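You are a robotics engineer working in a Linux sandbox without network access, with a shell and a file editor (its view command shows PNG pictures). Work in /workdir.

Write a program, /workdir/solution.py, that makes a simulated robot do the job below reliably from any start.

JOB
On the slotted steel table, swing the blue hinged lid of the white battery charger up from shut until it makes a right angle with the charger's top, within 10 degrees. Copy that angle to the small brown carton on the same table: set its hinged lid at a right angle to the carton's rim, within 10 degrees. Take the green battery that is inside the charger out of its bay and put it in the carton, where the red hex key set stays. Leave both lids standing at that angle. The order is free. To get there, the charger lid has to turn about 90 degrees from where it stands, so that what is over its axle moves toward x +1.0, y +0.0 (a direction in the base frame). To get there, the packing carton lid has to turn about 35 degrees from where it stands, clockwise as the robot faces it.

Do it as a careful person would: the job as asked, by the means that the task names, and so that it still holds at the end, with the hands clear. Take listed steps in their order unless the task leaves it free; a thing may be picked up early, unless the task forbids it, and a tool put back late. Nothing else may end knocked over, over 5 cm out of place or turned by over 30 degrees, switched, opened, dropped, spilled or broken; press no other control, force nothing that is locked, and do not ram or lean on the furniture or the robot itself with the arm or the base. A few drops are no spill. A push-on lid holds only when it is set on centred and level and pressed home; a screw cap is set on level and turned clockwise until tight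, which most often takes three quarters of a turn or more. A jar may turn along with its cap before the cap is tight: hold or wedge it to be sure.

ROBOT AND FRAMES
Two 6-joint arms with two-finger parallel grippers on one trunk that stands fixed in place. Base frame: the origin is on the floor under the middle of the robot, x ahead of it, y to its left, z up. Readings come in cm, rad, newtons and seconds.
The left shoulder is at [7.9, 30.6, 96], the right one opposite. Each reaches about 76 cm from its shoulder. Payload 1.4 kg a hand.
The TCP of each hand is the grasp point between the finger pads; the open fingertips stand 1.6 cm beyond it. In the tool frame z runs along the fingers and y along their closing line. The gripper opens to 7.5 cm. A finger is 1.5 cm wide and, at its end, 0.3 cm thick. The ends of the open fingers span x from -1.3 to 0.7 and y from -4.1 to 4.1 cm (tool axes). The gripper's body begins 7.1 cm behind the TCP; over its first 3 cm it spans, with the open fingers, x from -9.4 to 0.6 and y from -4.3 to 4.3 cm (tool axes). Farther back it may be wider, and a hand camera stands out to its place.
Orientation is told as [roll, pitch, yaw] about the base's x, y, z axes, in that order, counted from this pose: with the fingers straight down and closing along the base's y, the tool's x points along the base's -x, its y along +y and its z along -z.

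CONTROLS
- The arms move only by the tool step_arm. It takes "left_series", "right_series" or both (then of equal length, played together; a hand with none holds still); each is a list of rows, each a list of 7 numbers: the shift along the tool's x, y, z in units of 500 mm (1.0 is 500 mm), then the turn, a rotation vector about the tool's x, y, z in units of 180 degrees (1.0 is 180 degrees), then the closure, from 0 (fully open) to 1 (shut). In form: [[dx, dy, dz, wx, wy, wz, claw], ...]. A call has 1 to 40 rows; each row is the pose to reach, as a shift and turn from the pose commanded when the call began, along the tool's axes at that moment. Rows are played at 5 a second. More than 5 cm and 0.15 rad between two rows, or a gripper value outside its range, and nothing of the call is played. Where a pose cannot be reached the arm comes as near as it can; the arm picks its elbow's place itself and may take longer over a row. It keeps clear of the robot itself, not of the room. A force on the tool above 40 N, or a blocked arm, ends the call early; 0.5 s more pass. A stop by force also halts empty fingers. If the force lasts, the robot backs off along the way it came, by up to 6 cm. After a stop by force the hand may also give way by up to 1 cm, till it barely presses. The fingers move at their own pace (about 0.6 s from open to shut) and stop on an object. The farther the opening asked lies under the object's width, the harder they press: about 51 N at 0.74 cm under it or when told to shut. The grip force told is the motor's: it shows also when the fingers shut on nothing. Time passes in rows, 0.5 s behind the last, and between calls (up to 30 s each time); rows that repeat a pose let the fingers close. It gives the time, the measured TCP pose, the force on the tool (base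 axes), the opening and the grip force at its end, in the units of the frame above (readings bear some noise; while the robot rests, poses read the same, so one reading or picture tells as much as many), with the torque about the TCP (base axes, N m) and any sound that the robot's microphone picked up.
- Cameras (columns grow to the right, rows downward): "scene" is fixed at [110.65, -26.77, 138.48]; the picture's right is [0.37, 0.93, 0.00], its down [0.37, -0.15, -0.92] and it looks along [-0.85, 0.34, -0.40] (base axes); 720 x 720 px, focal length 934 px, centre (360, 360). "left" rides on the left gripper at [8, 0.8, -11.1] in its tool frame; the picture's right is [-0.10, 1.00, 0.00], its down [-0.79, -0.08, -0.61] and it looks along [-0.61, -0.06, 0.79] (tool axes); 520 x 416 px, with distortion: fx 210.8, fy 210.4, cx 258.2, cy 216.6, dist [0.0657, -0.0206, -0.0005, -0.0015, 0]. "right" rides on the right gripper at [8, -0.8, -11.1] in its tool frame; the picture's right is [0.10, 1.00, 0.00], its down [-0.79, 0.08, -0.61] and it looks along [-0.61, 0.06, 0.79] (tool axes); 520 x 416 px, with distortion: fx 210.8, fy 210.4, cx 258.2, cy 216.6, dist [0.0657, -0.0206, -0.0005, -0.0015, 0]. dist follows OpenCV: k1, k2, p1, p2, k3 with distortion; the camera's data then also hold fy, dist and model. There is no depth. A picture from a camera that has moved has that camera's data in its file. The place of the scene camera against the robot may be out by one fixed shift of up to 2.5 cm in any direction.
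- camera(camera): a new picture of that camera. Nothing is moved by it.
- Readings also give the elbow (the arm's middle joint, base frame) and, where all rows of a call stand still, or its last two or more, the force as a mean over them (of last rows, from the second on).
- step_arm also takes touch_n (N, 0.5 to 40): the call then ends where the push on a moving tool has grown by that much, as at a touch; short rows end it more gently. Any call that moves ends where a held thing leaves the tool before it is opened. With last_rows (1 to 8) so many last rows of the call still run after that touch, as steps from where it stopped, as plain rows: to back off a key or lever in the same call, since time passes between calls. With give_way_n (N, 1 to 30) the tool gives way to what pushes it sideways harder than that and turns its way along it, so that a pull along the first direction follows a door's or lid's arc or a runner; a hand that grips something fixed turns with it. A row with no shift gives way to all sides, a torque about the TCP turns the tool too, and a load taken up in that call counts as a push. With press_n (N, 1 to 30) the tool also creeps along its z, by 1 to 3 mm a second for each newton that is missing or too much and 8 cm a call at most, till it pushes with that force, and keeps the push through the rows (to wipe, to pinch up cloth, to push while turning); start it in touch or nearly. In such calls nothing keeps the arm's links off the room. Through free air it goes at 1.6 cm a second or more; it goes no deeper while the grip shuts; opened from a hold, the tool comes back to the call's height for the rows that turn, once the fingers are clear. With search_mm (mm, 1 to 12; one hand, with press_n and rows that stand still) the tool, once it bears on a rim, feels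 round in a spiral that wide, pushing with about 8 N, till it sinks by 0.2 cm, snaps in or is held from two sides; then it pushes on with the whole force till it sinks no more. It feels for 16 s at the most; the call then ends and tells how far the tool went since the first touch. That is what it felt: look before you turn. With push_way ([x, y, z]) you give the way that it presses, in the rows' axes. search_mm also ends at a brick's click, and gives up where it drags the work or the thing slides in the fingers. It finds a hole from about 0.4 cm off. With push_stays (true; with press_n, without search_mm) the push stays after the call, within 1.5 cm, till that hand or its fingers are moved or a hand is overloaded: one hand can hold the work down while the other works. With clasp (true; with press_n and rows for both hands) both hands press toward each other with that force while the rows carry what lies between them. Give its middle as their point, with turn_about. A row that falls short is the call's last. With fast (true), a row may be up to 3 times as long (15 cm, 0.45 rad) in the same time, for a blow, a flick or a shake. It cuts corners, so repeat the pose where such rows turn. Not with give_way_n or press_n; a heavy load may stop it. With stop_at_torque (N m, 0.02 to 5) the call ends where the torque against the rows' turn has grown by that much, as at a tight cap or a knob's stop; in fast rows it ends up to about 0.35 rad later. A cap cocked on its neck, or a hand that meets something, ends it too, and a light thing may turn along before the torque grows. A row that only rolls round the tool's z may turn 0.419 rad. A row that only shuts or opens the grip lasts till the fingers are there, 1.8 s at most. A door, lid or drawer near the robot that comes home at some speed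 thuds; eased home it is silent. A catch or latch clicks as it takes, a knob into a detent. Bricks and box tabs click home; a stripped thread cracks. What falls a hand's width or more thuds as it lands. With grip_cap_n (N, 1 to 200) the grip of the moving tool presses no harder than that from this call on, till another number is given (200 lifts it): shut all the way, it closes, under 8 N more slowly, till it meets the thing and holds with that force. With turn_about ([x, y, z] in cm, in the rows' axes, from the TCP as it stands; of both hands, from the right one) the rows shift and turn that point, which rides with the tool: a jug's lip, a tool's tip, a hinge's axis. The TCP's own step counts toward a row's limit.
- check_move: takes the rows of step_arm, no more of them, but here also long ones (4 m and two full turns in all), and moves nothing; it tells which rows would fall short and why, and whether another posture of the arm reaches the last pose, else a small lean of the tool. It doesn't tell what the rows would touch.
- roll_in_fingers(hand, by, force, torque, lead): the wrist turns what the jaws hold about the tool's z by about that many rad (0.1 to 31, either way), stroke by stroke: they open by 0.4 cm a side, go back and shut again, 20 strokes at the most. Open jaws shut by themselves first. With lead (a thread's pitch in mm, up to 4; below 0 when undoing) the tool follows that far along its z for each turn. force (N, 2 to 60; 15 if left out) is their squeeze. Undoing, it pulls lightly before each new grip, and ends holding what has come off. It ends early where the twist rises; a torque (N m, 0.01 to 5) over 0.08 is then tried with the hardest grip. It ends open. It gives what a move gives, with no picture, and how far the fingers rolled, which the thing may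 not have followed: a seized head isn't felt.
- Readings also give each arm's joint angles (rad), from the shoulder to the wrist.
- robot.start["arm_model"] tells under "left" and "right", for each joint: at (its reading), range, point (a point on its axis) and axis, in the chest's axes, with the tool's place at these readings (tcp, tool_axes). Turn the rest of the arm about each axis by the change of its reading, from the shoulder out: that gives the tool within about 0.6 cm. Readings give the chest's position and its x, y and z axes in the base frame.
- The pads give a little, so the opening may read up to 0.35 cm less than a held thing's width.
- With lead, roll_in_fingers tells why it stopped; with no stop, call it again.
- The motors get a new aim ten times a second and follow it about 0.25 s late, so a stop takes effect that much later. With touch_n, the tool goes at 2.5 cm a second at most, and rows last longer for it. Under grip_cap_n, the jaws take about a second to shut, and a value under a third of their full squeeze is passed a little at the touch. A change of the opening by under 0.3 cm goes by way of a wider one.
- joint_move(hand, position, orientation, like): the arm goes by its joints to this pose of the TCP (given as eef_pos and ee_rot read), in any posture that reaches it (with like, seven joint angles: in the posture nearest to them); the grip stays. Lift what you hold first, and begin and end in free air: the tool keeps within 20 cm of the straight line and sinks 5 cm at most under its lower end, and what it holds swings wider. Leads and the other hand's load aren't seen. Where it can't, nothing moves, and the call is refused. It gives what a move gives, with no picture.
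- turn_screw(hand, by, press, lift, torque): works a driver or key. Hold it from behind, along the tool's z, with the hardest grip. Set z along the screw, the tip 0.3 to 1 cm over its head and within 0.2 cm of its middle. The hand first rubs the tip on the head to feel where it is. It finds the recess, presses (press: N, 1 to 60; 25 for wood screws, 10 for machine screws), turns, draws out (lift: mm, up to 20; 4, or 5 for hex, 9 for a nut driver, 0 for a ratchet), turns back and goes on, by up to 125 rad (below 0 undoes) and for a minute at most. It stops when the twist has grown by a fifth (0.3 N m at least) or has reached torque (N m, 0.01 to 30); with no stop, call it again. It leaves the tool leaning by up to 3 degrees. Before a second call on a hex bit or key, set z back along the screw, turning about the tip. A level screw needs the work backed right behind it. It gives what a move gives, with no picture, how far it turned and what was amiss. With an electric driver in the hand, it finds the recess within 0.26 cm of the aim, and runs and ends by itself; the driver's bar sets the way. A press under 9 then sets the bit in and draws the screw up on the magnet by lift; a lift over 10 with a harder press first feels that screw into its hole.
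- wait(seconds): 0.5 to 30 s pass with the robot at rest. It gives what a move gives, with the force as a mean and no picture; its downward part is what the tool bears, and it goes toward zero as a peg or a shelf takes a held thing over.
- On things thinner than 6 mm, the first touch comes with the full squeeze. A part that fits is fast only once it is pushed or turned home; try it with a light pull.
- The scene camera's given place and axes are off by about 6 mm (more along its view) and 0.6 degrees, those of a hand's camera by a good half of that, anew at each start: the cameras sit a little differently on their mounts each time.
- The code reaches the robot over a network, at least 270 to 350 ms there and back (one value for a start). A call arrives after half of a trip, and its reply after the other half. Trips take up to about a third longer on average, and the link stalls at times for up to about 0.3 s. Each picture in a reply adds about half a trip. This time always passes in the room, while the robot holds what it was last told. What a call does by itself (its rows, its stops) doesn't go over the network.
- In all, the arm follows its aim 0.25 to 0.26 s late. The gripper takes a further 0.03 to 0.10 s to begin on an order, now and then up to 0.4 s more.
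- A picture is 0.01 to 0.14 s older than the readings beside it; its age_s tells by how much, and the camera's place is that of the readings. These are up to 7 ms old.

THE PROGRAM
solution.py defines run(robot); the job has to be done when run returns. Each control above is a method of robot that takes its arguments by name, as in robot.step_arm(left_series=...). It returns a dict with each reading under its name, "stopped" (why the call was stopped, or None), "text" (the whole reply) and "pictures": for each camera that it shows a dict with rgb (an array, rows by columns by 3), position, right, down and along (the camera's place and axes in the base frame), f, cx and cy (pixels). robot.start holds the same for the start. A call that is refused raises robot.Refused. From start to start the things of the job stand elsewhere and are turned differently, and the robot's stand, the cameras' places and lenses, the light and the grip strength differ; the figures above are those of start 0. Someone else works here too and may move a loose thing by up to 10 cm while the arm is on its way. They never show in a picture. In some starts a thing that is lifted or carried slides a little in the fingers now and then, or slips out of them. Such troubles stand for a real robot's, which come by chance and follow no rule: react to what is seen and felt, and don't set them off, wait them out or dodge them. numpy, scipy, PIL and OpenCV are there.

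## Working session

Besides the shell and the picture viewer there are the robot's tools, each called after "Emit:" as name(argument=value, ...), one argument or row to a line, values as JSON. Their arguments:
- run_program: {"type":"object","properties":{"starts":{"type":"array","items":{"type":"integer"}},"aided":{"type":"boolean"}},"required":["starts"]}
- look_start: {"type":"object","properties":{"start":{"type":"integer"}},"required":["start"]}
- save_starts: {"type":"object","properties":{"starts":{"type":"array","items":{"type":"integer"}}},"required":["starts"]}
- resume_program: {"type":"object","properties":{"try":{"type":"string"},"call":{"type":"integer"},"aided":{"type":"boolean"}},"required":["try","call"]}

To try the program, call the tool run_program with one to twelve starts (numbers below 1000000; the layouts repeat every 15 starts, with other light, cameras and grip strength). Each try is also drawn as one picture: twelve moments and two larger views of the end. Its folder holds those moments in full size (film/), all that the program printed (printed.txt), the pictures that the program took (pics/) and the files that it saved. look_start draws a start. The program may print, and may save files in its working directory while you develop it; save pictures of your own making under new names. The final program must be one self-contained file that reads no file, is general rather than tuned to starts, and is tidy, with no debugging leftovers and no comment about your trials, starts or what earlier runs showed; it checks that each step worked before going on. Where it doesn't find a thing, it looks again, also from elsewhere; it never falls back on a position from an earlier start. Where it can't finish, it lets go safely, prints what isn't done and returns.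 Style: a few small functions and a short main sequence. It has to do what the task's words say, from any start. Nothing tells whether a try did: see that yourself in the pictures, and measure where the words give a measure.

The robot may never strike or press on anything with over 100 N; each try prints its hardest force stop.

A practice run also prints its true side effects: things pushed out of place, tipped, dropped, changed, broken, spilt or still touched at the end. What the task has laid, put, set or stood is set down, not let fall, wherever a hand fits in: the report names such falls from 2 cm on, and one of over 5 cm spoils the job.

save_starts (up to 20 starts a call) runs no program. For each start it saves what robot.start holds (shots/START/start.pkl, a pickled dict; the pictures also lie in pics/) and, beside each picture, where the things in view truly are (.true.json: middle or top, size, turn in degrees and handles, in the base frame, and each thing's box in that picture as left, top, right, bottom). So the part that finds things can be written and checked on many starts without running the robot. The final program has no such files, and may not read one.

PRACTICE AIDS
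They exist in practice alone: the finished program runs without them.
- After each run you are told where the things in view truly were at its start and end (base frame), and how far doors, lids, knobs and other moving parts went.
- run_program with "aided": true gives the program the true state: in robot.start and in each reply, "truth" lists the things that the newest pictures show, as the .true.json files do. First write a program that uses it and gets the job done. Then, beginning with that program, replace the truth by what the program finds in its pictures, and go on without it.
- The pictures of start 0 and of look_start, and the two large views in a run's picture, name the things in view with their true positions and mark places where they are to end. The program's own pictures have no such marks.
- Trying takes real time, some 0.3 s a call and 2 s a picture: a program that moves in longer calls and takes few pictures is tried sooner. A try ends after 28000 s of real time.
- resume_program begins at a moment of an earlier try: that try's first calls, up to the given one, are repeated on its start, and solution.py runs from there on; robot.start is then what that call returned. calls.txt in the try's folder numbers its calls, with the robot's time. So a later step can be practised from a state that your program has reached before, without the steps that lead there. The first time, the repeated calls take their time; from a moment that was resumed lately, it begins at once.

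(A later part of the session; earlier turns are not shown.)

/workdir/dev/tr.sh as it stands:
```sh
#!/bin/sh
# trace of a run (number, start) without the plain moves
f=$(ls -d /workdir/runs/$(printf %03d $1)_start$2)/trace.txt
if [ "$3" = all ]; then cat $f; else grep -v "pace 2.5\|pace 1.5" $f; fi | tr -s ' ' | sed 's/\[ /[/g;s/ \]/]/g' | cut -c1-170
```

```bash
cd /workdir/dev; ls; ./tr.sh 22 308 all | head -200
```

```text
calib.py
chk.py
clean.py
e1.py
e2.py
e3.py
ed.py
fing.py
kin.py
lay.py
lib0.py
lib1.py
mk.sh
mont.py
old
p_dbg.py
p_hand.py
p_head.py
p_job.py
p_see.py
p_shapes.py
show.py
sim.py
t1.py
t10.py
t11.py
t12.py
t2.py
t3.py
t4.py
t5.py
t6.py
t7.py
t8.py
t9.py
tr.sh
tv.py
vis0.py
x1.py
x2.py
x_swing.py
#1 scene charger [64.21 -22.73 91.7] yaw -0.3 angle 0.2 merit 35 | true [65. -22. 91.7] yaw 0.0 angle 0.1
#1 scene carton [54.53 16.34 91.16] yaw 91.7 angle 124.4 merit 129 | true [55.6 17.1 91.1] yaw 92.0 angle 125.0 keys [1.6 5.6]
#2 t=9.6 move right pace 2.5 to [32. -36. 103.] err [-0.27 0.06 0.07] F [1.3, 0.8, -2.6] open 7.53
#3 grip right (7.5,) -> 7.53 0.0
#4 t=17.2 move left pace 2.5 to [32. 36. 103.] err [-0.17 -0.23 0.09] F [2.9, -0.5, 1.5] open 7.51
#5 grip left (7.5,) -> 7.51 0.1
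#6 scene charger [64.21 -22.76 91.71] yaw -0.3 angle 0.2 merit 36 | true [65. -22. 91.7] yaw 0.0 angle 0.1
#6 scene carton [54.57 16.36 91.2] yaw 91.8 angle 124.5 merit 136 | true [55.6 17.1 91.1] yaw 92.0 angle 125.0 keys [1.6 5.6]
 chose right (0, 0, 46, 10)
#7 grip right (6.0,) -> 6.01 0.1
#8 t=29.2 move right pace 2.5 to [53.4 -22.7 103.] err [0.02 -0.07 0.29] F [-4.7, -1.8, -2.5] open 6.01
#9 t=29.2 look right at [53.12 -22.31 103.27] lean [1.22 0.64 0.43] sag [-0.3 0.47 -0.03]
#9 right charger [64.95 -21.35 91.7] yaw -0.1 angle -0.7 merit 67 | true [65. -22. 91.7] yaw 0.0 angle 0.1
 chose right (0, 0, 46, 10)
#10 t=34.0 move right pace 2.5 to [51.42 -21.32 94.42] err [0.11 0.15 -0.04] F [0.4, 0.1, 1.6] open 6.01
#11 t=34.0 look right at [51.52 -21.17 94.3] lean [1.07 0.75 0.59] sag [-0.28 0.4 -0.22]
#11 right charger [64.95 -21.31 91.31] yaw -0.1 angle 2.5 merit 60 | true [65. -22. 91.7] yaw 0.0 angle 0.1
#12 t=38.1 move right pace 1.0 to [55.77 -21.29 92.] err [0.04 0.12 0.3] F [-4.1, -0.1, 0.5] open 6.01
#13 t=39.7 move right pace 1.0 to [55.77 -21.29 92.] err [-0. -0.07 -0.09] F [-1.8, 0.2, 2.5] open 6.01
#14 grip right (0.0, 2.5) -> 3.59 4.8
#15 t=46.6 move right pace 0.6 to [56.64 -21.29 95.36] err [-0.56 -0.16 -1.14] F [-4.2, 0.0, -1.8] open 3.59
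#16 right charger [64.89 -21.46 91.77] yaw -0.1 angle 14.9 merit 72 | true [65. -22. 91.7] yaw 0.0 angle 17.0
#17 grip right (6.0,) -> 5.97 0.1
#18 t=53.5 move right pace 1.5 to [51.95 -21.3 97.16] err [0.13 -0.03 -0.15] F [4.4, 0.3, 0.0] open 5.97
 chose right (0, 0, 46, 10)
#19 t=56.2 move right pace 2.5 to [54.08 -21.45 103.06] err [-0.14 0.09 -0.28] F [-4.4, -0.8, -3.1] open 5.97
#20 t=56.2 look right at [53.95 -21.3 102.81] lean [1.21 0.68 0.64] sag [-0.32 0.5 -0.1]
#20 right charger [64.93 -21.53 91.65] yaw -0.1 angle 16.0 merit 65 | true [65. -22. 91.7] yaw 0.0 angle 17.0
 chose right (0, 0, 46, 10)
#21 t=60.5 move right pace 2.5 to [51.86 -21.51 96.99] err [0.15 0.02 0.12] F [2.9, 0.6, 0.2] open 5.97
#22 t=60.5 look right at [51.98 -21.54 97.] lean [1.1 0.79 0.58] sag [-0.3 0.42 -0.27]
#22 right charger [64.9 -21.39 91.75] yaw -0.1 angle 15.3 merit 62 | true [65. -22. 91.7] yaw 0.0 angle 17.0
#23 t=64.3 move right pace 1.0 to [56.01 -21.37 94.3] err [0.14 0.01 0.37] F [-3.3, 0.0, -0.2] open 5.97
#24 t=66.0 move right pace 1.0 to [56.01 -21.37 94.3] err [0.13 -0.07 -0.03] F [0.6, 0.2, 1.5] open 5.97
#25 grip right (0.0, 2.5) -> 3.62 4.2
#26 t=72.8 move right pace 0.6 to [57.61 -21.37 97.39] err [-0.53 -0.12 -0.86] F [-5.4, -1.1, -2.7] open 3.6
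#27 right charger [64.8 -21.49 91.77] yaw 0.0 angle 32.8 merit 65 | true [64.9 -22. 91.7] yaw 0.0 angle 33.9
#28 t=78.2 move right pace 0.6 to [60.32 -21.38 99.6] err [-0.49 -0.14 -0.49] F [-5.5, -0.7, -2.0] open 3.6
#29 right charger [64.74 -21.51 91.8] yaw -0.1 angle 60.2 merit 62 | true [64.9 -22. 91.7] yaw 0.0 angle 61.3
#30 t=83.3 move right pace 0.6 to [63.7 -21.38 100.52] err [-0.51 -0. -0.43] F [-6.9, -0.5, -3.7] open 3.6
#31 right charger [64.56 -21.44 91.74] yaw -0.1 angle 87.1 merit 54 | true [64.9 -22. 91.7] yaw 0.0 angle 86.6
#32 t=87.7 move right pace 0.6 to [64.13 -21.38 100.54] err [-0.47 0.04 -0.42] F [-6.9, -1.0, -1.4] open 3.6
#33 right charger [64.55 -21.36 91.75] yaw -0.1 angle 90.4 merit 51 | true [64.9 -22. 91.7] yaw 0.0 angle 90.0
#34 grip right (6.0,) -> 5.96 0.1
#35 t=95.3 move right pace 1.5 to [60.11 -21.34 103.78] err [-0.16 0.04 -0.36] F [6.6, 2.0, 2.1] open 5.96
 chose right (0, 0, 46, 10)
#36 t=98.1 move right pace 2.5 to [53.74 -21.34 103.04] err [0.11 -0.1 0.11] F [4.9, 1.6, 1.2] open 5.96
#37 t=98.1 look right at [53.86 -21.41 103.19] lean [1.32 0.71 0.41] sag [-0.34 0.47 -0.17]
#37 right charger [64.7 -21.31 91.72] yaw -0.1 angle 88.9 merit 54 | true [64.9 -22. 91.7] yaw 0.0 angle 90.1
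#38 t=98.1 look right at [53.85 -21.37 103.19] lean [1.38 0.71 0.48] sag [-0.35 0.51 -0.16]
#38 right battery [60.7 -18.25 88.73] standing charger [64.7 -21.25 91.73] 88.8 | true [([60.9, -19.0, 88.7], -90.0, 0), ([79.5, 9.9, 87.9], -65.0, 0)]
 chose right (0, 55, (-0.6, 0, 1.8))
#39 grip right (4.6,) -> 4.61 0.0
#40 t=107.1 move right pace 2.5 to [56. -18.25 93.4] err [-0.27 0.06 -0.33] F [-0.5, -0.2, 1.7] open 4.61
#41 t=107.1 look right at [55.78 -18.27 93.1] lean [1.16 0.65 0.42] sag [-0.3 0.39 -0.21]
#41 right battery [60.74 -18.35 88.73] standing charger [64.74 -21.36 91.73] 89.1 | true [([60.9, -19.0, 88.7], -90.0, 0), ([79.5, 9.9, 87.9], -65.0, 0)]
#42 t=111.3 move right pace 1.0 to [60.15 -18.35 90.54] err [-0.01 0.16 0.11] F [-5.1, -0.7, -0.2] open 4.61
#43 t=113.0 move right pace 1.0 to [60.15 -18.35 90.54] err [0.17 -0.08 0.22] F [-0.9, 0.4, 2.4] open 4.61
#44 t=114.7 move right pace 1.0 to [60.15 -18.35 90.54] err [-0.12 0.05 -0.13] F [-0.4, -0.5, 0.8] open 4.61
#45 grip right (0, 30) -> 2.5 29.9
#46 t=120.5 move right pace 0.7 to [60.03 -18.36 94.31] err [-0.31 -0.1 -0.57] F [-0.8, 0.3, -3.7] open 2.5
#47 t=122.5 move right pace 1.5 to [56.76 -18.33 96.61] err [-0.07 -0.17 -0.05] F [4.6, 0.9, 0.4] open 2.5
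#48 scene charger [63.69 -23. 91.72] yaw -0.3 angle 88.4 merit 50 | true [64.9 -22. 91.7] yaw 0.0 angle 90.1
#48 scene carton [54.59 16.41 91.19] yaw 91.8 angle 124.4 merit 144 | true [55.6 17.1 91.1] yaw 92.0 angle 125.0 keys [1.6 5.6]
stow_battery: there is no room or reach for the hand
#49 grip right (0, 30) -> 2.5 29.8
#50 scene charger [63.66 -23.12 91.7] yaw -0.4 angle 88.3 merit 49 | true [64.9 -22. 91.7] yaw 0.0 angle 90.1
#50 scene carton [54.62 16.38 91.19] yaw 91.8 angle 124.4 merit 141 | true [55.6 17.1 91.1] yaw 92.0 angle 125.0 keys [1.6 5.6]
#51 scene charger [63.66 -23.12 91.7] yaw -0.5 angle 88.3 merit 50 | true [64.9 -22. 91.7] yaw 0.0 angle 90.1
#51 scene carton [54.64 16.39 91.18] yaw 91.8 angle 124.3 merit 143 | true [55.6 17.1 91.1] yaw 92.0 angle 125.0 keys [1.6 5.6]
 chose right (7, 0, ((-9.0), (17.0), (-6.7)))
 !! stopped in row 9 (right hand): the held thing left the tool; the commanded pose is now the measured one []
#53 scene charger [63.65 -23.14 91.7] yaw -0.7 angle 88.6 merit 51 | true [64.9 -22. 91.7] yaw 0.0 angle 90.1
#53 scene carton [54.6 16.36 91.18] yaw 91.7 angle 124.4 merit 144 | true [55.6 17.1 91.1] yaw 92.0 angle 125.0 keys [1.6 5.6]
 chose right (0, 30, ((-5.0), (-2.0), (-5.8)))
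#54 t=176.6 move right pace 2.5 to [56.48 10.77 97.56] err [-0.01 -0.21 0.12] F [-6.6, -3.7, -1.0] open 0.08
#55 t=176.6 look right at [56.47 10.56 97.68] lean [1.16 0.65 0.42] sag [-0.46 0.26 0.12]
#55 right carton [54.95 18.13 91.58] yaw 91.8 angle 122.6 merit 91 | true [55.6 17.1 91.1] yaw 92.0 angle 125.0 keys [1.45 5.45]
 chose right (0, 15, ((-7.0), (-2.0), (-5.8)))
#56 t=197.4 move right pace 2.5 to [56.75 10.61 97.98] err [-0.23 0.05 -0.23] F [-1.1, -1.0, 0.6] open 0.08
#57 t=197.4 look right at [56.52 10.66 97.74] lean [1.16 0.65 0.42] sag [-0.46 0.26 0.01]
#57 right carton [54.99 18.09 91.45] yaw 92.0 angle 122.5 merit 87 | true [55.6 17.1 91.1] yaw 92.0 angle 125.0 keys [1.45 5.45]
#58 t=202.9 move right pace 1.0 to [56.82 10.59 90.64] err [-0.1 -0.16 0.04] F [0.2, -0.3, 1.6] open 0.08
#59 t=205.2 move right pace 0.3 to [56.82 10.59 89.69] err [-0.15 -0.05 -0.33] F [0.2, -0.2, 1.2] open 0.08
#60 grip right (1.8800000000000001,) -> 1.88 0.1
#61 t=210.5 move right pace 1.2 to [56.82 10.59 97.34] err [-0.2 -0.09 -0.53] F [-7.1, -5.3, -1.8] open 1.88
#62 t=210.5 look right at [56.62 10.5 96.82] lean [1.16 0.65 0.42] sag [-0.46 0.26 0.]
#62 right battery NOT SEEN | true [([57.5, -13.2, 87.5], -81.0, 0), ([79.5, 9.9, 87.9], -65.0, 0)]
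#63 scene charger [63.63 -23.11 91.7] yaw -0.8 angle 88.6 merit 50 | true [64.9 -22. 91.7] yaw 0.0 angle 90.1
#63 scene carton [54.62 16.41 91.19] yaw 91.8 angle 124.4 merit 134 | true [55.6 17.1 91.1] yaw 92.0 angle 125.0 keys [1.6 5.6]
#63 scene battery [56.47 -14.18 87.6] standing charger [63.63 -23.11 91.7] 88.6 | true [([57.5, -13.2, 87.5], -81.0, 0), ([79.5, 9.9, 87.9], -65.0, 0)]
stow_battery: the battery is not in the carton
#64 grip right (4.38,) -> 4.41 0.1
#65 t=225.5 move right pace 1.0 to [54.65 7.89 99.21] err [0.05 -0.11 -0.05] F [5.3, 4.3, 2.0] open 4.41
#66 grip right (7.5,) -> 7.47 0.0
#67 scene charger [63.61 -23.1 91.69] yaw -1.0 angle 89.3 merit 49 | true [64.9 -22. 91.7] yaw 0.0 angle 90.1
#67 scene carton [54.61 16.4 91.19] yaw 91.8 angle 124.4 merit 146 | true [55.6 17.1 91.1] yaw 92.0 angle 125.0 keys [1.6 5.6]
#68 t=236.6 move right pace 2.5 to [32. -36. 103.] err [-0.19 -0.16 -0.24] F [-2.5, 2.1, -2.6] open 7.47
#69 grip right (7.5,) -> 7.47 0.1
#70 t=238.8 look right at [31.81 -36.16 102.76] lean [1.16 0.65 0.42] sag [0.03 0.57 0.25]
#70 right battery [57.83 -11.77 87.6] standing charger [64.9 -21.28 91.74] 90.6 | true [([57.5, -13.2, 87.5], -81.0, 0)]
 chose left (-25, 55, (-0.6, 0, 1.8))
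#71 grip left (4.6,) -> 4.59 0.1
#72 t=249.5 move left pace 2.5 to [53.58 -9.78 92.27] err [0.33 0.28 -0.07] F [-3.5, 3.9, -0.1] open 4.59
#73 t=249.5 look left at [54.46 -9.51 92.66] lean [0.91 -1.47 0.39] sag [0.55 -0.01 0.46]
#73 left battery [50.2 -8.77 87.6] standing charger [65.99 -21.66 91.69] 91.4 | true [([48.8, -9.1, 87.5], -82.0, 0), ([79.5, 9.9, 87.9], -65.0, 0)]
 chose left (0, 45, (-0.6, 0, 1.8))
#74 t=254.5 move left pace 2.5 to [46.06 -8.77 92.94] err [0.31 0.04 0.47] F [-1.6, 4.0, -0.1] open 4.59
#75 t=254.5 look left at [46.47 -8.69 93.37] lean [1.19 -1.59 0.51] sag [0.66 -0.11 0.29]
#75 left battery [50.18 -8.71 87.6] standing charger [65.95 -21.48 91.71] 91.8 | true [([48.8, -9.1, 87.5], -82.0, 0), ([79.5, 9.9, 87.9], -65.0, 0)]
#76 t=258.4 move left pace 1.0 to [49.58 -8.71 89.4] err [0.03 0.32 -0.23] F [-5.2, 6.6, 0.7] open 4.59
#77 t=260.0 move left pace 1.0 to [49.58 -8.71 89.4] err [0.02 -0.14 0.] F [-4.6, 6.0, 0.2] open 4.59
#78 grip left (0, 30) -> 2.51 28.8
 !! stopped in row 9 (left hand): the held thing left the tool; the commanded pose is now the measured one []
stow_battery: the left hand stopped short (stopped in row 9 (left hand): the held thing left the tool; the commanded pose is now the measured one)
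#80 grip left (0, 30) -> 0.0 39.2
#81 grip left (2.5,) -> 2.53 0.1
#82 t=273.8 move left pace 1.0 to [46.85 -9.09 96.12] err [-0.06 0.01 -0.23] F [5.0, -5.2, 0.5] open 2.53
#83 grip left (7.5,) -> 7.49 0.1
#84 scene charger [63.69 -23.02 91.73] yaw -0.9 angle 88.6 merit 50 | true [64.9 -22. 91.7] yaw 0.0 angle 90.1
#84 scene carton [54.6 16.39 91.19] yaw 91.8 angle 124.4 merit 148 | true [55.6 17.1 91.1] yaw 92.0 angle 125.0 keys [1.6 5.6]
#85 t=285.9 move left pace 2.5 to [32. 36. 103.] err [0.01 0.05 -0.24] F [-1.3, -1.7, -2.5] open 7.49
#86 grip left (7.5,) -> 7.49 0.1
#87 t=288.2 look right at [31.81 -36.16 102.76] lean [1.16 0.65 0.42] sag [0.03 0.57 0.25]
#87 right battery [50.31 -11.51 86.4] lying -42 charger [64.49 -21.29 91.71] 91.0 | true [([51.0, -12.8, 86.3], -145.0, 90)]
 chose left (0, 45, (0, 0, 0.6))
#88 grip left (7.0,) -> 6.99 0.0
#89 t=298.7 move left pace 2.5 to [47.7 -9.12 90.54] err [0.04 -0.08 0.52] F [-4.3, 3.4, 0.3] open 6.99
#90 t=298.7 look left at [47.71 -9.2 91.15] lean [1.12 -1.51 0.54] sag [0.74 0.01 0.32]
#90 left battery [35.28 -14.46 87.6] standing charger [66.11 -21.67 91.73] 89.3 | true [([51.0, -12.8, 86.3], -145.0, 90), ([79.5, 9.9, 87.9], -65.0, 0)]
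 chose left (-8, 35, (-0.6, 0, 1.8))
#91 grip left (4.6,) -> 4.58 0.2
#92 t=306.7 move left pace 2.5 to [31.85 -13.98 93.5] err [-0.29 -0.04 0.04] F [-1.3, 6.1, -2.2] open 4.58
#93 t=306.7 look left at [31.55 -14.02 93.53] lean [1.12 -1.51 0.54] sag [0.62 -0.31 0.25]
#93 left battery [54.77 -12.96 87.6] standing charger [67.54 -22.19 91.75] 88.0 | true [([51.0, -12.8, 86.3], -145.0, 90)]
 chose left (-8, 55, (-0.6, 0, 1.8))
#94 t=312.1 move left pace 2.5 to [50.12 -12.31 92.27] err [-0.08 -0.01 0.2] F [-4.6, 5.9, 0.1] open 4.58
#95 t=312.1 look left at [50.04 -12.41 92.2] lean [1.16 -1.53 0.21] sag [0.57 -0.13 0.23]
#95 left battery [53.26 -13.2 86.4] lying 142 charger [66.67 -21.81 91.75] 88.9 | true [([51.0, -12.8, 86.3], -145.0, 90), ([79.5, 9.9, 87.9], -65.0, 0)]
 chose left (180, 45, (0, 0, 0.6))
#96 grip left (7.0,) -> 7.0 0.0
#97 t=320.3 move left pace 2.5 to [50.46 -11.04 90.54] err [-0.1 -0.06 -0.18] F [-5.2, 4.8, -0.9] open 7.0
#98 t=320.3 look left at [50.36 -11.1 90.61] lean [1.08 -1.55 0.37] sag [0.71 -0.04 0.32]
#98 left battery [54.67 -14.53 86.4] lying -40 charger [66.69 -22.04 91.72] 90.7 | true [([51.0, -12.8, 86.3], -145.0, 90), ([79.5, 9.9, 87.9], -65.0, 0)]
stow_battery: the left hand does not find the battery
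#99 t=328.2 move left pace 2.5 to [32. 36. 103.] err [-0.09 0.11 -0.43] F [-0.9, -1.9, -2.3] open 7.0
#100 grip left (7.5,) -> 7.52 0.1
#101 scene charger [63.66 -23. 91.72] yaw -1.1 angle 88.7 merit 50 | true [64.9 -22. 91.7] yaw 0.0 angle 90.1
#101 scene carton [54.59 16.4 91.18] yaw 91.7 angle 124.4 merit 142 | true [55.6 17.1 91.1] yaw 92.0 angle 125.0 keys [1.6 5.6]
#102 t=330.5 look right at [31.81 -36.16 102.76] lean [1.16 0.65 0.42] sag [0.03 0.57 0.25]
#102 right battery [49.25 -12.34 87.6] standing charger [64.23 -21.33 91.71] 91.7 | true [([51.0, -12.8, 86.3], -145.0, 90)]
 chose left (-8, 45, (-0.6, 0, 1.8))
#103 grip left (4.6,) -> 4.59 0.1
#104 t=343.2 move left pace 2.5 to [45.16 -11.77 92.94] err [0.01 0.22 0.39] F [-3.4, 6.6, -1.6] open 4.59
#105 t=343.2 look left at [45.2 -11.46 93.18] lean [1.22 -1.47 0.52] sag [0.66 -0.08 0.22]
#105 left battery [53.04 -13.08 86.4] lying 145 charger [65.84 -21.54 91.76] 80.9 | true [([51.0, -12.8, 86.3], -145.0, 90), ([79.5, 9.9, 87.9], -65.0, 0)]
 chose left (180, 45, (0, 0, 0.6))
#106 grip left (7.0,) -> 6.99 0.0
#107 t=351.2 move left pace 2.5 to [50.15 -11.05 90.54] err [0.06 -0.44 0.31] F [-3.9, 4.7, -0.5] open 6.99
#108 t=351.2 look left at [50.15 -11.51 90.87] lean [1.11 -1.39 0.44] sag [0.68 0.01 0.2]
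#108 left battery [54.18 -14.07 86.4] lying -38 charger [66.18 -21.3 91.71] 88.7 | true [([51.0, -12.8, 86.3], -145.0, 90), ([79.5, 9.9, 87.9], -65.0, 0)]
 chose left (0, 45, (0, 0, 0.6))
#109 t=354.8 move left pace 2.5 to [51.38 -11.91 90.54] err [0.01 -0.11 0.2] F [-5.0, 4.4, -1.3] open 6.99
#110 t=354.8 look left at [51.39 -12.05 90.84] lean [1.06 -1.44 0.4] sag [0.68 -0.01 0.28]
#110 left battery [54.15 -14.04 86.4] lying -38 charger [66.37 -21.56 91.72] 89.4 | true [([51.0, -12.8, 86.3], -145.0, 90), ([79.5, 9.9, 87.9], -65.0, 0)]
#111 t=358.5 move left pace 1.0 to [54.15 -14.04 87.] err [0.09 -0.03 0.15] F [-5.3, 4.4, 0.4] open 6.99
#112 t=360.2 move left pace 1.0 to [54.15 -14.04 87.] err [0.13 -0.07 0.3] F [4.2, -4.0, -0.6] open 6.99
#113 t=361.9 move left pace 1.0 to [54.15 -14.04 87.] err [0.04 0.01 0.04] F [4.5, -5.7, -0.7] open 6.99
#114 grip left (0, 30) -> 2.41 26.6
stow_battery: the left hand cannot reach there
#115 grip left (0, 30) -> 2.41 26.4
#116 scene charger [63.68 -22.97 91.73] yaw -1.1 angle 88.9 merit 50 | true [64.9 -22. 91.7] yaw 0.0 angle 90.1
#116 scene carton [54.59 16.45 91.15] yaw 91.9 angle 124.2 merit 145 | true [55.6 17.1 91.1] yaw 92.0 angle 125.0 keys [1.6 5.6]
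#117 scene charger [63.61 -23.04 91.7] yaw -1.2 angle 89.5 merit 50 | true [64.9 -22. 91.7] yaw 0.0 angle 90.1
#117 scene carton [54.6 16.42 91.17] yaw 91.7 angle 124.4 merit 132 | true [55.6 17.1 91.1] yaw 92.0 angle 125.0 keys [1.6 5.6]
#118 scene charger [63.6 -23.04 91.7] yaw -1.2 angle 89.5 merit 50 | true [64.9 -22. 91.7] yaw 0.0 angle 90.1
#118 scene carton [54.57 16.38 91.17] yaw 91.6 angle 124.4 merit 136 | true [55.6 17.1 91.1] yaw 92.0 angle 125.0 keys [1.6 5.6]
 chose left (13, 15, ((-7.0), (-2.0), (-5.8)))
#119 t=393.4 move left pace 2.5 to [56.9 9.43 96.04] err [-0.19 0.17 -0.42] F [-7.3, 2.3, -2.6] open 2.38
#120 t=393.4 look left at [56.76 9.36 95.89] lean [0.67 -1.79 0.13] sag [0.76 -0.04 0.44]
#120 left carton [56.84 17.55 91.06] yaw 91.8 angle 124.9 merit 60 | true [55.6 17.1 91.1] yaw 92.0 angle 125.0 keys [1.6 5.6]
 chose left (13, 15, ((-7.0), (-2.0), (-5.8)))
#121 t=408.9 move left pace 2.5 to [59.17 10.59 95.95] err [0.08 0.01 -0.1] F [2.3, -1.0, 0.8] open 2.36
#122 t=408.9 look left at [59.41 10.95 96.16] lean [1.53 -1.84 0.38] sag [0.91 0.33 0.76]
#122 left carton [57.08 18.02 91.36] yaw 92.0 angle 122.9 merit 62 | true [55.6 17.1 91.1] yaw 92.0 angle 125.0 keys [1.3 5.3]
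#123 t=414.2 move left pace 1.0 to [59.48 11.07 89.06] err [0.03 -0.15 0.25] F [7.1, -3.7, 0.8] open 2.35
 !! stopped in row 7 (left hand): the held thing left the tool; the commanded pose is now the measured one []
stow_battery: the left hand stopped short (stopped in row 7 (left hand): the held thing left the tool; the commanded pose is now the measured one)
#125 grip left (0, 30) -> 0.0 9.1
#126 grip left (2.5,) -> 2.49 0.0
#127 t=424.0 move left pace 1.0 to [57.48 10.95 91.78] err [-0.18 0.11 -0.31] F [6.3, -2.5, -0.1] open 2.49
#128 grip left (7.5,) -> 7.47 0.0
#129 scene charger [63.65 -23.15 91.71] yaw -1.2 angle 88.5 merit 50 | true [64.9 -22. 91.7] yaw 0.0 angle 90.1
#129 scene carton [54.58 16.44 91.19] yaw 92.0 angle 124.4 merit 134 | true [55.5 17.2 91.1] yaw 92.0 angle 125.0 keys [1.6 5.6]
#130 t=439.3 move left pace 2.5 to [32. 36. 103.] err [-0.08 -0.06 -0.11] F [0.1, -1.8, 1.2] open 7.47
#131 grip left (7.5,) -> 7.47 0.1
#132 t=441.6 look right at [31.81 -36.16 102.76] lean [1.16 0.65 0.42] sag [0.03 0.57 0.25]
#132 right battery NOT SEEN | true [([57.2, 14.4, 86.6], 1.0, 90)]
#133 scene charger [63.69 -23.11 91.73] yaw -1.1 angle 88.8 merit 50 | true [64.9 -22. 91.7] yaw 0.0 angle 90.1
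#133 scene carton [54.58 16.41 91.17] yaw 92.0 angle 124.5 merit 136 | true [55.5 17.2 91.1] yaw 92.0 angle 125.0 keys [1.6 5.6]
```

```bash
cd /workdir/dev; cat p_head.py p_shapes.py p_see.py
```

```text
"""Opens the charger, moves its green battery into the carton and stands both lids upright.

Lengths are in cm and angles in degrees, but for joint angles and rotation vectors (rad).
"""
import itertools
from collections import namedtuple
from contextlib import suppress

import cv2
import numpy as np
from numpy.linalg import norm
from scipy.ndimage import map_coordinates
from scipy.optimize import least_squares
from scipy.spatial import cKDTree
from scipy.spatial.transform import Rotation

TABLE_Z = 85.0
SLOT_PITCH = np.array([1.03, 1.045])
UP = np.array([0.0, 0.0, 1.0])


class Trouble(Exception):
    """A step that did not work."""


# ---------------------------------------------------------------- geometry

def spin(vector):
    return cv2.Rodrigues(np.asarray(vector, float))[0]


def spin_of(matrix):
    return Rotation.from_matrix(matrix).as_rotvec()


def turn(axis, degrees):
    return spin(np.radians(degrees) * np.eye(3)["xyz".index(axis)])


def attitude(yaw, tilt):
    """Tool axes with the fingers raised by tilt from straight down, toward the bearing yaw."""
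    return turn("z", yaw) @ turn("y", 180 - tilt)


def bearing(vector):
    return np.degrees(np.arctan2(vector[1], vector[0]))


def block(xs, ys, zs):
    return np.array(list(itertools.product(xs, ys, zs)), float)


class Pose(namedtuple("Pose", "place axes")):
    def at(self, local):
        return self.place + np.asarray(local, float) @ self.axes.T

    def local(self, points):
        return (points - self.place) @ self.axes

    def moved(self, by):
        return Pose(self.place + by, self.axes)

    def back(self, by):
        return self.moved(-by * self.axes[:, 2])

    def step_to(self, other):
        return np.r_[other.place - self.place, spin_of(other.axes @ self.axes.T)]

    def distance(self, other):
        step = self.step_to(other)
        return max(norm(step[:3]), 30 * norm(step[3:]))


def between(poses, pace):
    """Poses at most pace apart on the way from the first pose through the others."""
    for start, end in zip(poses, poses[1:]):
        step, count = start.step_to(end), int(start.distance(end) / pace) + 1
        for k in range(1, count + 1):
            yield Pose(start.place + step[:3] * k / count, spin(step[3:] * k / count) @ start.axes)


# ---------------------------------------------------------------- the things

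# Blocks (colour, x, y, z) in a frame on the hinge: y runs along it and the shut lid points to -x.
SHAPES = {
    "charger": {
        "colour": "blue", "foot": (-4, 0, -6.7), "yaws": (-25, 0, 25), "angles": (0, 45, 90),
        "body": [("white", (-10.05, 0.45), (-6.5, 6.5), (-6.7, -3.05)),
                 ("white", (-1.15, 0.4), (-5.9, 5.9), (-3.05, -0.3)),
                 ("white", (-0.4, 0.25), (-5.45, 5.45), (-0.25, 0.35)),
                 ("dark", (-9.45, -7.05), (-0.5, 5.0), (-3.1, -3.0))],
        "lid": [("blue", (-6.45, -0.2), (-6, 6), (0.0, 0.35)),
                ("blue", (-6.45, -6.25), (-6, 6), (-2.88, 0.0)),
                ("blue", (-6.25, -1.17), (-6, -5.8), (-2.88, 0.0)),
                ("blue", (-6.25, -1.17), (5.8, 6), (-2.88, 0.0)),
                ("blue", (-7.95, -6.45), (-1.75, 1.75), (0.0, 0.35)),
                ("blue", (-7.0, -6.45), (-5.7, -4.8), (-2.85, -2.45)),
                ("blue", (-7.0, -6.45), (4.8, 5.7), (-2.85, -2.45))],
    },
    "carton": {
        "colour": "brown", "foot": (-5, 0, -6.1), "yaws": range(0, 360, 24), "angles": (90, 125),
        "body": [("brown", (-14.05, -0.05), (-11, 11), (-6.1, -5.8)),
                 ("brown", (-14.05, -13.75), (-11, 11), (-6.1, -0.1)),
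                 ("brown", (-0.35, -0.05), (-11, 11), (-6.1, -0.1)),
                 ("brown", (-14.05, -0.05), (-11, -10.7), (-6.1, -0.1)),
                 ("brown", (-14.05, -0.05), (10.7, 11), (-6.1, -0.1))],
        "lid": [("brown", (-14.05, 0.0), (-11, 11), (-0.1, 0.2)),
                ("brown", (-13.6, -13.4), (-10.4, 10.4), (-1.9, -0.1)),
                ("brown", (-15.6, -14.05), (-1.8, 1.8), (-0.1, 0.2))],
    },
}
BAYS = [(-4.0, 3.0, -3.0), (-4.0, -3.0, -3.0)]

# A battery in a frame at its middle: the corners of its green label and of the pale cap that hides
# some of it, and the hand's (yaw, tilt, place) on it.
RIM = np.array([(1.3 * np.cos(a), 1.3 * np.sin(a), 0) for a in np.arange(12) * np.pi / 6])
LABEL, CAP = (np.vstack([RIM + z * UP for z in ends]) for ends in ((-2.5, 1.5), (1.5, 2.5)))
STANDING = {"body": [("green", (-1.3, 1.3), (-1.3, 1.3), (-2.5, 2.5))], "lid": [],
            "height": 2.5, "opening": 4.6, "label": LABEL, "caps": [CAP],
            "grasps": [(yaw, tilt, (-0.6, 0, 1.8)) for yaw in (0, -8, 8, -25, 25, -50, 50) for tilt in (55, 35, 45)]}
LYING = {"body": [("green", (-3, 3), (-1.3, 1.3), (-1.3, 1.3))], "lid": [],
         "height": 1.3, "opening": 7.0, "label": LABEL[:, ::-1] + (0.5, 0, 0), "caps": [],
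         "grasps": [(yaw, tilt, (0, 0, 0.6)) for yaw in (0, 180, 90, -90) for tilt in (15, 0, 30, 45)]}


class Thing:
    """Blocks that stand at a pose, some of them on a hinged lid."""

    CORNERS = block((0, 1), (0, 1), (0, 1))
    EDGES = np.array([(a, a | bit) for a in range(8) for bit in (1, 2, 4) if not a & bit])

    def __init__(self, shape, pose, angle=0.0):
        self.shape, self.pose, self.angle = shape, pose, angle
        self.colours = np.array([part[0] for part in shape["body"] + shape["lid"]] + ["none"])
        self.spans = np.array([part[1:] for part in shape["body"] + shape["lid"]], float)
        self.on_lid = np.arange(len(self.spans)) >= len(shape["body"])
        self.part_axes = np.where(self.on_lid[:, None, None], pose.axes @ turn("y", angle), pose.axes)

    def shifted(self, by):
        """A copy moved by (x, y, z, rotation vector, lid angle)."""
        return Thing(self.shape, Pose(self.pose.place + by[:3], spin(by[3:6]) @ self.pose.axes), self.angle + by[6])

    def corners(self):
        local = self.spans[:, None, :, 0] + self.CORNERS * np.diff(self.spans)[:, None, :, 0]
        return self.pose.place + local @ self.part_axes.transpose(0, 2, 1)

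    def coloured(self):
        return self.corners()[self.colours[:-1] == self.shape["colour"]]

    def cast(self, origin, rays):
        """The colour that each ray meets first, and how far off."""
        start, slope = (origin - self.pose.place) @ self.part_axes, rays @ self.part_axes
        cuts = (self.spans - start[..., None])[:, None] / (slope[..., None] + 1e-12)
        enter, leave = cuts.min(3).max(2), cuts.max(3).min(2)
        reach = np.where((enter < leave) & (enter > 0), enter, np.inf)
        return self.colours[np.where(np.isfinite(reach.min(0)), reach.argmin(0), -1)], reach.min(0)

    def gap(self, points):
        """The least distance of any of the points from the thing."""
        local = (points - self.pose.place) @ self.part_axes
        beyond = np.maximum(self.spans[:, None, :, 0] - local, local - self.spans[:, None, :, 1])
        return (norm(np.maximum(beyond, 0), axis=2) + np.minimum(beyond.max(2), 0)).min()


def filled(corners):
    """Points that fill a body with eight corners."""
    shares = block(*[np.linspace(0, 1, 5)] * 3)[:, None]
    return np.where(Thing.CORNERS, shares, 1 - shares).prod(2) @ corners


def over(thing, points):
    """Which of the points lie over the thing's base."""
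    local, (xs, ys, _) = thing.pose.local(points), thing.spans[0]
    return (xs[0] < local[..., 0]) & (local[..., 0] < xs[1]) & (ys[0] < local[..., 1]) & (local[..., 1] < ys[1])


# ---------------------------------------------------------------- pictures

def balanced(rgb):
    """The picture with the commonest pale tint, that of the steel and the walls, made neutral."""
    some = rgb[::4, ::4].reshape(-1, 3)
    some = some[(some.min(1) > 80) & (some.max(1) < 250)]
    tints, white = some / some[:, 1:2], np.array([0.93, 1, 0.9])
    for reach in (0.2, 0.1, 0.06):
        white = np.median([white, *tints[norm(tints - white, axis=1) < reach]], 0)
    return (rgb / white).astype(np.float32)


class View:
    """A picture with its camera and its colour masks."""

    def __init__(self, picture, camera=None, hidden=()):
        axes = spin(spin_of(np.column_stack([picture["right"], picture["down"], picture["along"]])))
        self.camera = camera or Pose(np.array(picture["position"], float), axes)
        f = picture["f"]
        self.lens = np.array([[f, 0, picture["cx"]], [0, picture.get("fy", f), picture["cy"]], [0, 0, 1]])
        self.dist = np.array(picture.get("dist", np.zeros(5)), float)
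        self.rgb = balanced(picture["rgb"])
        log = np.log(cv2.GaussianBlur(self.rgb, (0, 0), 0.7) + 3)
        red, blue = log[..., 0] - log[..., 1], log[..., 2] - log[..., 1]
        green = (red + 0.25 * blue < -0.11) & (red < 0.03) & (blue < -0.12) & (log[..., 1] > 3.5)
        self.masks = {
            "blue": (blue - red > 0.17) & (blue - red < 0.85) & (blue > 0.05) & (red < -0.04),
            "brown": (red > 0.11) & (red < 0.48) & (blue < -0.13) & (blue > -0.7) & (-blue > 0.72 * red),
            "red": (red > 0.55) & (blue > -0.45),
            "green": cv2.morphologyEx(green.view(np.uint8), cv2.MORPH_CLOSE, np.ones((5, 5), np.uint8)) > 0,
            "dark": log[..., 1] < cv2.blur(log[..., 1], (9, 9)) - 0.15,
        }
        self.free = cv2.erode(1 - self.silhouette(hidden), np.ones((9, 9), np.uint8))

    def project(self, points):
        p = self.camera.local(points)
        depth = np.maximum(p[..., 2], 0.3)
        x, y = p[..., 0] / depth, p[..., 1] / depth
        r2 = np.minimum(x * x + y * y, 2.6)
        k1, k2, p1, p2, k3 = self.dist
        gain = 1 + r2 * (k1 + r2 * (k2 + r2 * k3))
        u = x * gain + 2 * p1 * x * y + p2 * (r2 + 2 * x * x)
        v = y * gain + 2 * p2 * x * y + p1 * (r2 + 2 * y * y)
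        return np.stack([u, v], -1) * np.diag(self.lens)[:2] + self.lens[:2, 2] - 0.5

    def rays(self, pixels):
        plain = cv2.undistortPoints(np.reshape(pixels, (-1, 1, 2)) + 0.5, self.lens, self.dist).reshape(-1, 2)
        rays = np.c_[plain, np.ones(len(plain))] @ self.camera.axes.T
        return rays / norm(rays, axis=1, keepdims=True)

    def at_height(self, pixels, z):
        origin, rays = self.camera.place, self.rays(pixels)
        return origin + rays * ((z - origin[2]) / np.minimum(rays[:, 2:], -0.02))

    def silhouette(self, bodies, shrink=1):
        """A mask of the convex bodies, each given by its corners."""
        canvas = np.zeros(self.rgb[::shrink, ::shrink].shape[:2], np.uint8)
        for corners in bodies:
            pixels = np.round(8 / shrink * np.clip(self.project(corners), -3000, 3000)).astype(np.int32)
            cv2.fillConvexPoly(canvas, cv2.convexHull(pixels), 1, shift=3)
        return canvas

    def cover(self, colour, bodies, hidden=(), share=0.45, shrink=1):
        """Pixels of the colour that the bodies cover, less a share of all that they cover."""
        covered = (self.silhouette(bodies, shrink) > self.silhouette(hidden, shrink)) & self.free[::shrink, ::shrink]
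        return np.count_nonzero(covered & self.masks[colour][::shrink, ::shrink]) - share * np.count_nonzero(covered)

    def blobs(self, colour, least):
        """Pixels of each patch of a colour, the largest first."""
        mask = cv2.morphologyEx(self.masks[colour] * self.free, cv2.MORPH_OPEN, np.ones((3, 3), np.uint8))
        _, labels, stats, _ = cv2.connectedComponentsWithStats(mask)
        order = 1 + np.argsort(-stats[1:, cv2.CC_STAT_AREA])
        return [np.argwhere(labels == k)[:, ::-1] for k in order[:8] if stats[k, cv2.CC_STAT_AREA] >= least]


def sample(image, pixels):
    return map_coordinates(image, [pixels[..., 1], pixels[..., 0]], output=float, order=1)


def slot_rays(view):
    """Rays to the middles of the table's slots."""
    grey = cv2.GaussianBlur(view.rgb[..., 1], (0, 0), 0.6)
    steel = cv2.morphologyEx(grey, cv2.MORPH_CLOSE, np.ones((19, 19), np.uint8))
    _, labels, stats, middles = cv2.connectedComponentsWithStats(((grey < 0.62 * steel) & (steel > 80)).view(np.uint8))
    inner = cv2.erode(view.free, np.ones((3, 3), np.uint8), borderValue=0)
    whole = np.bincount(labels[inner == 0], minlength=len(stats)) == 0
    rays, pixels = view.rays(middles), stats[:, cv2.CC_STAT_AREA]
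    steep, height = np.maximum(-rays[:, 2], 0.01), view.camera.place[2] - TABLE_Z
    area = pixels * (height / view.lens[0, 0]) ** 2 * (rays @ view.camera.axes[:, 2] / steep) ** 3
    return rays[whole & (steep > 0.33) & (pixels >= 8) & (area > 0.15) & (area < 1.6)]


def level(view):
    """The view, its camera turned and raised till the table's slots make a level, even grid, if they show well."""
    rays, (origin, axes) = slot_rays(view), view.camera
    if len(rays) < 25:
        return view
    rays = rays[np.argsort(rays[:, 2])[:350]]
    to_grid = np.array([[0.5, 0.5], [0.5, -0.5]]) / SLOT_PITCH[:, None]

    def grid(fix):
        turned = rays @ spin(fix[:3]).T
        return turned[:, :2] * ((origin[2] + fix[3] - TABLE_Z) / np.maximum(-turned[:, 2:], 0.05)) @ to_grid

    def neighbours(fix, count):
        return cKDTree(grid(fix)).query(grid(fix), count + 1)[1][:, 1:]

    def misfit(fix, pairs):
        spots = grid(fix)
        steps = spots[pairs] - spots[:, None]
        return (steps - np.round(steps)).ravel()

    leans, pairs = np.radians([-10, -5, 0, 5, 10]), neighbours(np.zeros(4), 4)
    tries = np.array(list(itertools.product(leans, leans, [0], (-3, -1.5, 0, 1.5, 3))))
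    fix = max(tries, key=lambda fix: np.cos(2 * np.pi * misfit(fix, pairs)).sum())
    for count, scale in ((4, 0.1), (8, 0.05), (20, 0.04)):
        pairs = neighbours(fix, count)
        fix = least_squares(misfit, fix, args=(pairs,), loss="cauchy", f_scale=scale, x_scale=[1, 1, 1, 20]).x
    if np.mean(np.abs(misfit(fix, pairs)) < 0.1) > 0.65 and norm(fix[:3]) < 0.28 and abs(fix[3]) < 5:
        view.camera = Pose(origin + fix[3] * UP, spin(fix[:3]) @ axes)
    return view


def outline(view, thing):
    """Points on the visible borders of the thing's colours, with their outward normals in the picture."""
    origin, ends = view.camera.place, thing.corners()[:, thing.EDGES].reshape(-1, 2, 3)
    counts = np.clip(norm(np.diff(view.project(ends), axis=1)[:, 0], axis=1) // 5, 1, 60).astype(int)
    edge = np.repeat(np.arange(len(ends)), counts)
    run = ends[edge, 1] - ends[edge, 0]
    points = ends[edge, 0] + run * np.concatenate([(np.arange(n) + 0.7) / (n + 0.4) for n in counts])[:, None]
    pixels, far = view.project(points), norm(points - origin, axis=1)
    normals = (view.project(points + 0.001 * run) - pixels)[:, ::-1] * [1, -1]
    normals /= norm(normals, axis=1, keepdims=True) + 1e-12

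    def colour_at(offset):
        return thing.cast(origin, view.rays(pixels + offset * normals))[0]

    plus, minus = colour_at(0.4), colour_at(-0.4)
    flip = np.isin(plus, list(view.masks))
    normals[flip] *= -1
    colours = np.where(flip, plus, minus)
    keep = (flip != np.isin(minus, list(view.masks))) & (colour_at(-2.5) == colours) & (colour_at(2.5) != colours)
    keep &= (sample(view.free, pixels) > 0.9) & (view.camera.local(points)[:, 2] > 2)
    keep &= thing.cast(origin, (points - origin) / far[:, None])[1] > far - 0.05
    return points[keep], normals[keep], colours[keep], thing.on_lid[edge[keep] // 12]


def borders(view, pixels, normals, colours, reach):
    """How far out along each normal the colour ends in the picture; nan where it does not."""
    steps = np.arange(-reach - 4, reach + 4.1, 0.5)
    line = pixels[:, None] + steps[:, None] * normals[:, None]
    rgb = np.stack([sample(view.rgb[..., c], line) for c in range(3)], -1)
    free, match = sample(view.free, line), np.zeros(line.shape[:2])
    for colour in set(colours):
        match[colours == colour] = sample(view.masks[colour].view(np.uint8), line[colours == colour])
    k = np.arange(8, len(steps) - 8)
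    contrast = norm(rgb[:, k + 1] - rgb[:, k - 1], axis=2)
    inside = np.max([match[:, k - j] for j in (2, 4, 6)], axis=0)
    outside = np.mean([match[:, k + j] for j in (4, 6, 8)], axis=0)
    score = np.sqrt(contrast) * inside * (1 - outside) * np.minimum(free[:, k + 4], free[:, k - 4])
    score *= (contrast >= np.roll(contrast, 1, 1)) & (contrast > np.roll(contrast, -1, 1))
    rows, best = np.arange(len(score)), 1 + np.argmax((score / (1 + (steps[k] / reach) ** 2))[:, 1:-1], axis=1)
    before, peak, after = (contrast[rows, best + j] for j in (-1, 0, 1))
    offsets = steps[k][best] + 0.25 * (after - before) / np.maximum(2 * peak - before - after, 1e-6)
    return np.where(score[rows, best] > 0.8, offsets, np.nan)


def snap(view, thing, firm=False):
    """Lays the thing's outline on the picture, turning it but little if firm. Gives the thing and how well it fits."""
    stiffness, total = np.array([1, 1, 15, 400, 400, 200 if firm else 15, 0.1]) ** 2, np.zeros(7)
    for reach in (12, 8, 5, 3, 3, 2):
        points, normals, colours, on_lid = outline(view, thing)
        pixels, arm = view.project(points), points - thing.pose.place
        offsets = borders(view, pixels, normals, colours, reach)
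        motions = [*np.eye(3), *(np.cross(axis, arm) for axis in np.eye(3)),
                   np.radians(np.cross(thing.pose.axes[:, 1], arm)) * on_lid[:, None]]
        slopes = np.stack([((view.project(points + 1e-4 * m) - pixels) * normals).sum(1) * 1e4 for m in motions], 1)
        a, b, step = slopes[np.isfinite(offsets)], offsets[np.isfinite(offsets)], np.zeros(7)
        for _ in range(5):
            trusted = a.T / (1 + ((b - a @ step) / (0.35 * reach)) ** 2)
            step = np.linalg.solve(trusted @ a + np.diag(stiffness), trusted @ b - stiffness * total)
        thing, total = thing.shifted(step), total + step
    hits = np.sum(np.abs(b - a @ step) < 1.2)
    sound = hits > max(25, 0.5 * len(points)) and -10 < thing.angle < 140 and abs(total[2]) < 2.5
    return thing, sound * (hits - 0.3 * len(points)) * (1.15 if firm else 1)


def climb(score, start, steps, sizes=(1, 1, 0.5, 0.5, 0.25, 0.25, 0.12)):
    """The numbers with the best score, by a pattern search from the start in ever shorter steps."""
    best, top = np.array(start, float), score(start)
    for size, move in itertools.product(sizes, np.vstack([np.diag(steps), -np.diag(steps)])):
        while move.any() and (value := score(best + size * move)) > top:
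            best, top = best + size * move, value
    return best


def in_workspace(place):
    return 28 < place[0] < 82 and abs(place[1]) < 50


def find(view, shape, guess=None):
    """The thing of this shape, near the guess or else anywhere on the table; None if it does not show."""
    def resting(numbers):
        axes = turn("z", numbers[3])
        return Thing(shape, Pose(numbers[:3] - axes @ shape["foot"], axes), numbers[4])

    def cover(numbers):
        return view.cover(shape["colour"], resting(numbers).coloured(), shrink=3)

    if guess:
        seeds = [(*guess.pose.at(shape["foot"])[:2], TABLE_Z, bearing(guess.pose.axes[:, 0]), guess.angle)]
    else:
        spots = [view.at_height(blob.mean(0), TABLE_Z + 6)[0] - 6 * UP for blob in view.blobs(shape["colour"], 400)]
        choices = itertools.product(filter(in_workspace, spots), shape["yaws"], shape["angles"])
        seeds = [climb(cover, (*spot, yaw, angle), (3, 3, 0, 0, 0), (1, 0.5)) for spot, yaw, angle in choices]
        seeds = sorted(seeds, key=cover)[-4:]
    fits = [snap(view, resting(seed), bool(guess)) for seed in seeds[-1:]]
    for rise in (0, 1):
        fits += [snap(view, resting(climb(cover, seed, (1.5, 1.5, rise, 6, 10)))) for seed in seeds]
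        if any(merit for _, merit in fits):
            return max(fits, key=lambda fit: fit[1])[0]
    return None


def find_keys(view, carton):
    """The red hex key set, which lies across the carton, as a shape in its frame; None if too little of it shows."""
    def lying_at(y):
        return {"body": [("red", (-12.3, -1.7), (y - 2, y + 2), (-5.8, -3.0))], "lid": []}

    places = np.arange(-9, 9.1, 0.3)
    reds = np.array([view.cover("red", Thing(lying_at(y), carton.pose).corners(), share=0) for y in places])
    likely = places[reds >= 0.98 * reds.max()]
    return lying_at(likely.mean()) if reds.max() > 60 and np.ptp(likely) < 2 else None


def greenness(view, battery, floor, share=0.45):
    """Above zero where that share of the battery's label, as far as it stands over the floor, shows green."""
    label = np.maximum(battery.pose.at(battery.shape["label"]), (-np.inf, -np.inf, floor))
    return view.cover("green", [label], [battery.pose.at(cap) for cap in battery.shape["caps"]], share)


def green_spots(view, floor):
    spots = (view.at_height(blob.mean(0), floor + 1.8)[0] for blob in view.blobs("green", 25))
    return list(filter(in_workspace, spots))


def batteries_in_bays(view, charger):
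    """For each bay, how well a battery in it fits the view, and that battery."""
    batteries = [Thing(STANDING, Pose(charger.pose.at(bay), charger.pose.axes)) for bay in BAYS]
    return [(greenness(view, battery, battery.pose.place[2]), battery) for battery in batteries]


def loose_battery(view, spot, floor):
    """How well a battery that stands or lies on this floor can fit the green near the spot, and that battery."""
    def resting(shape, numbers):
        return Thing(shape, Pose(np.r_[numbers[:2], floor + shape["height"]], turn("z", numbers[2])))

    def cover(battery):
        return greenness(view, battery, floor)

    fits = [resting(shape, climb(lambda numbers: cover(resting(shape, numbers)), (*spot[:2], yaw), (0.4, 0.4, step)))
            for shape, yaw, step in ((STANDING, 0, 0), (LYING, 0, 20), (LYING, 60, 20), (LYING, 120, 20))]
    best = max(fits, key=lambda battery: 1.15 * cover(battery) + 20 if battery.shape is STANDING else cover(battery))
    return cover(best) - 5, best
```

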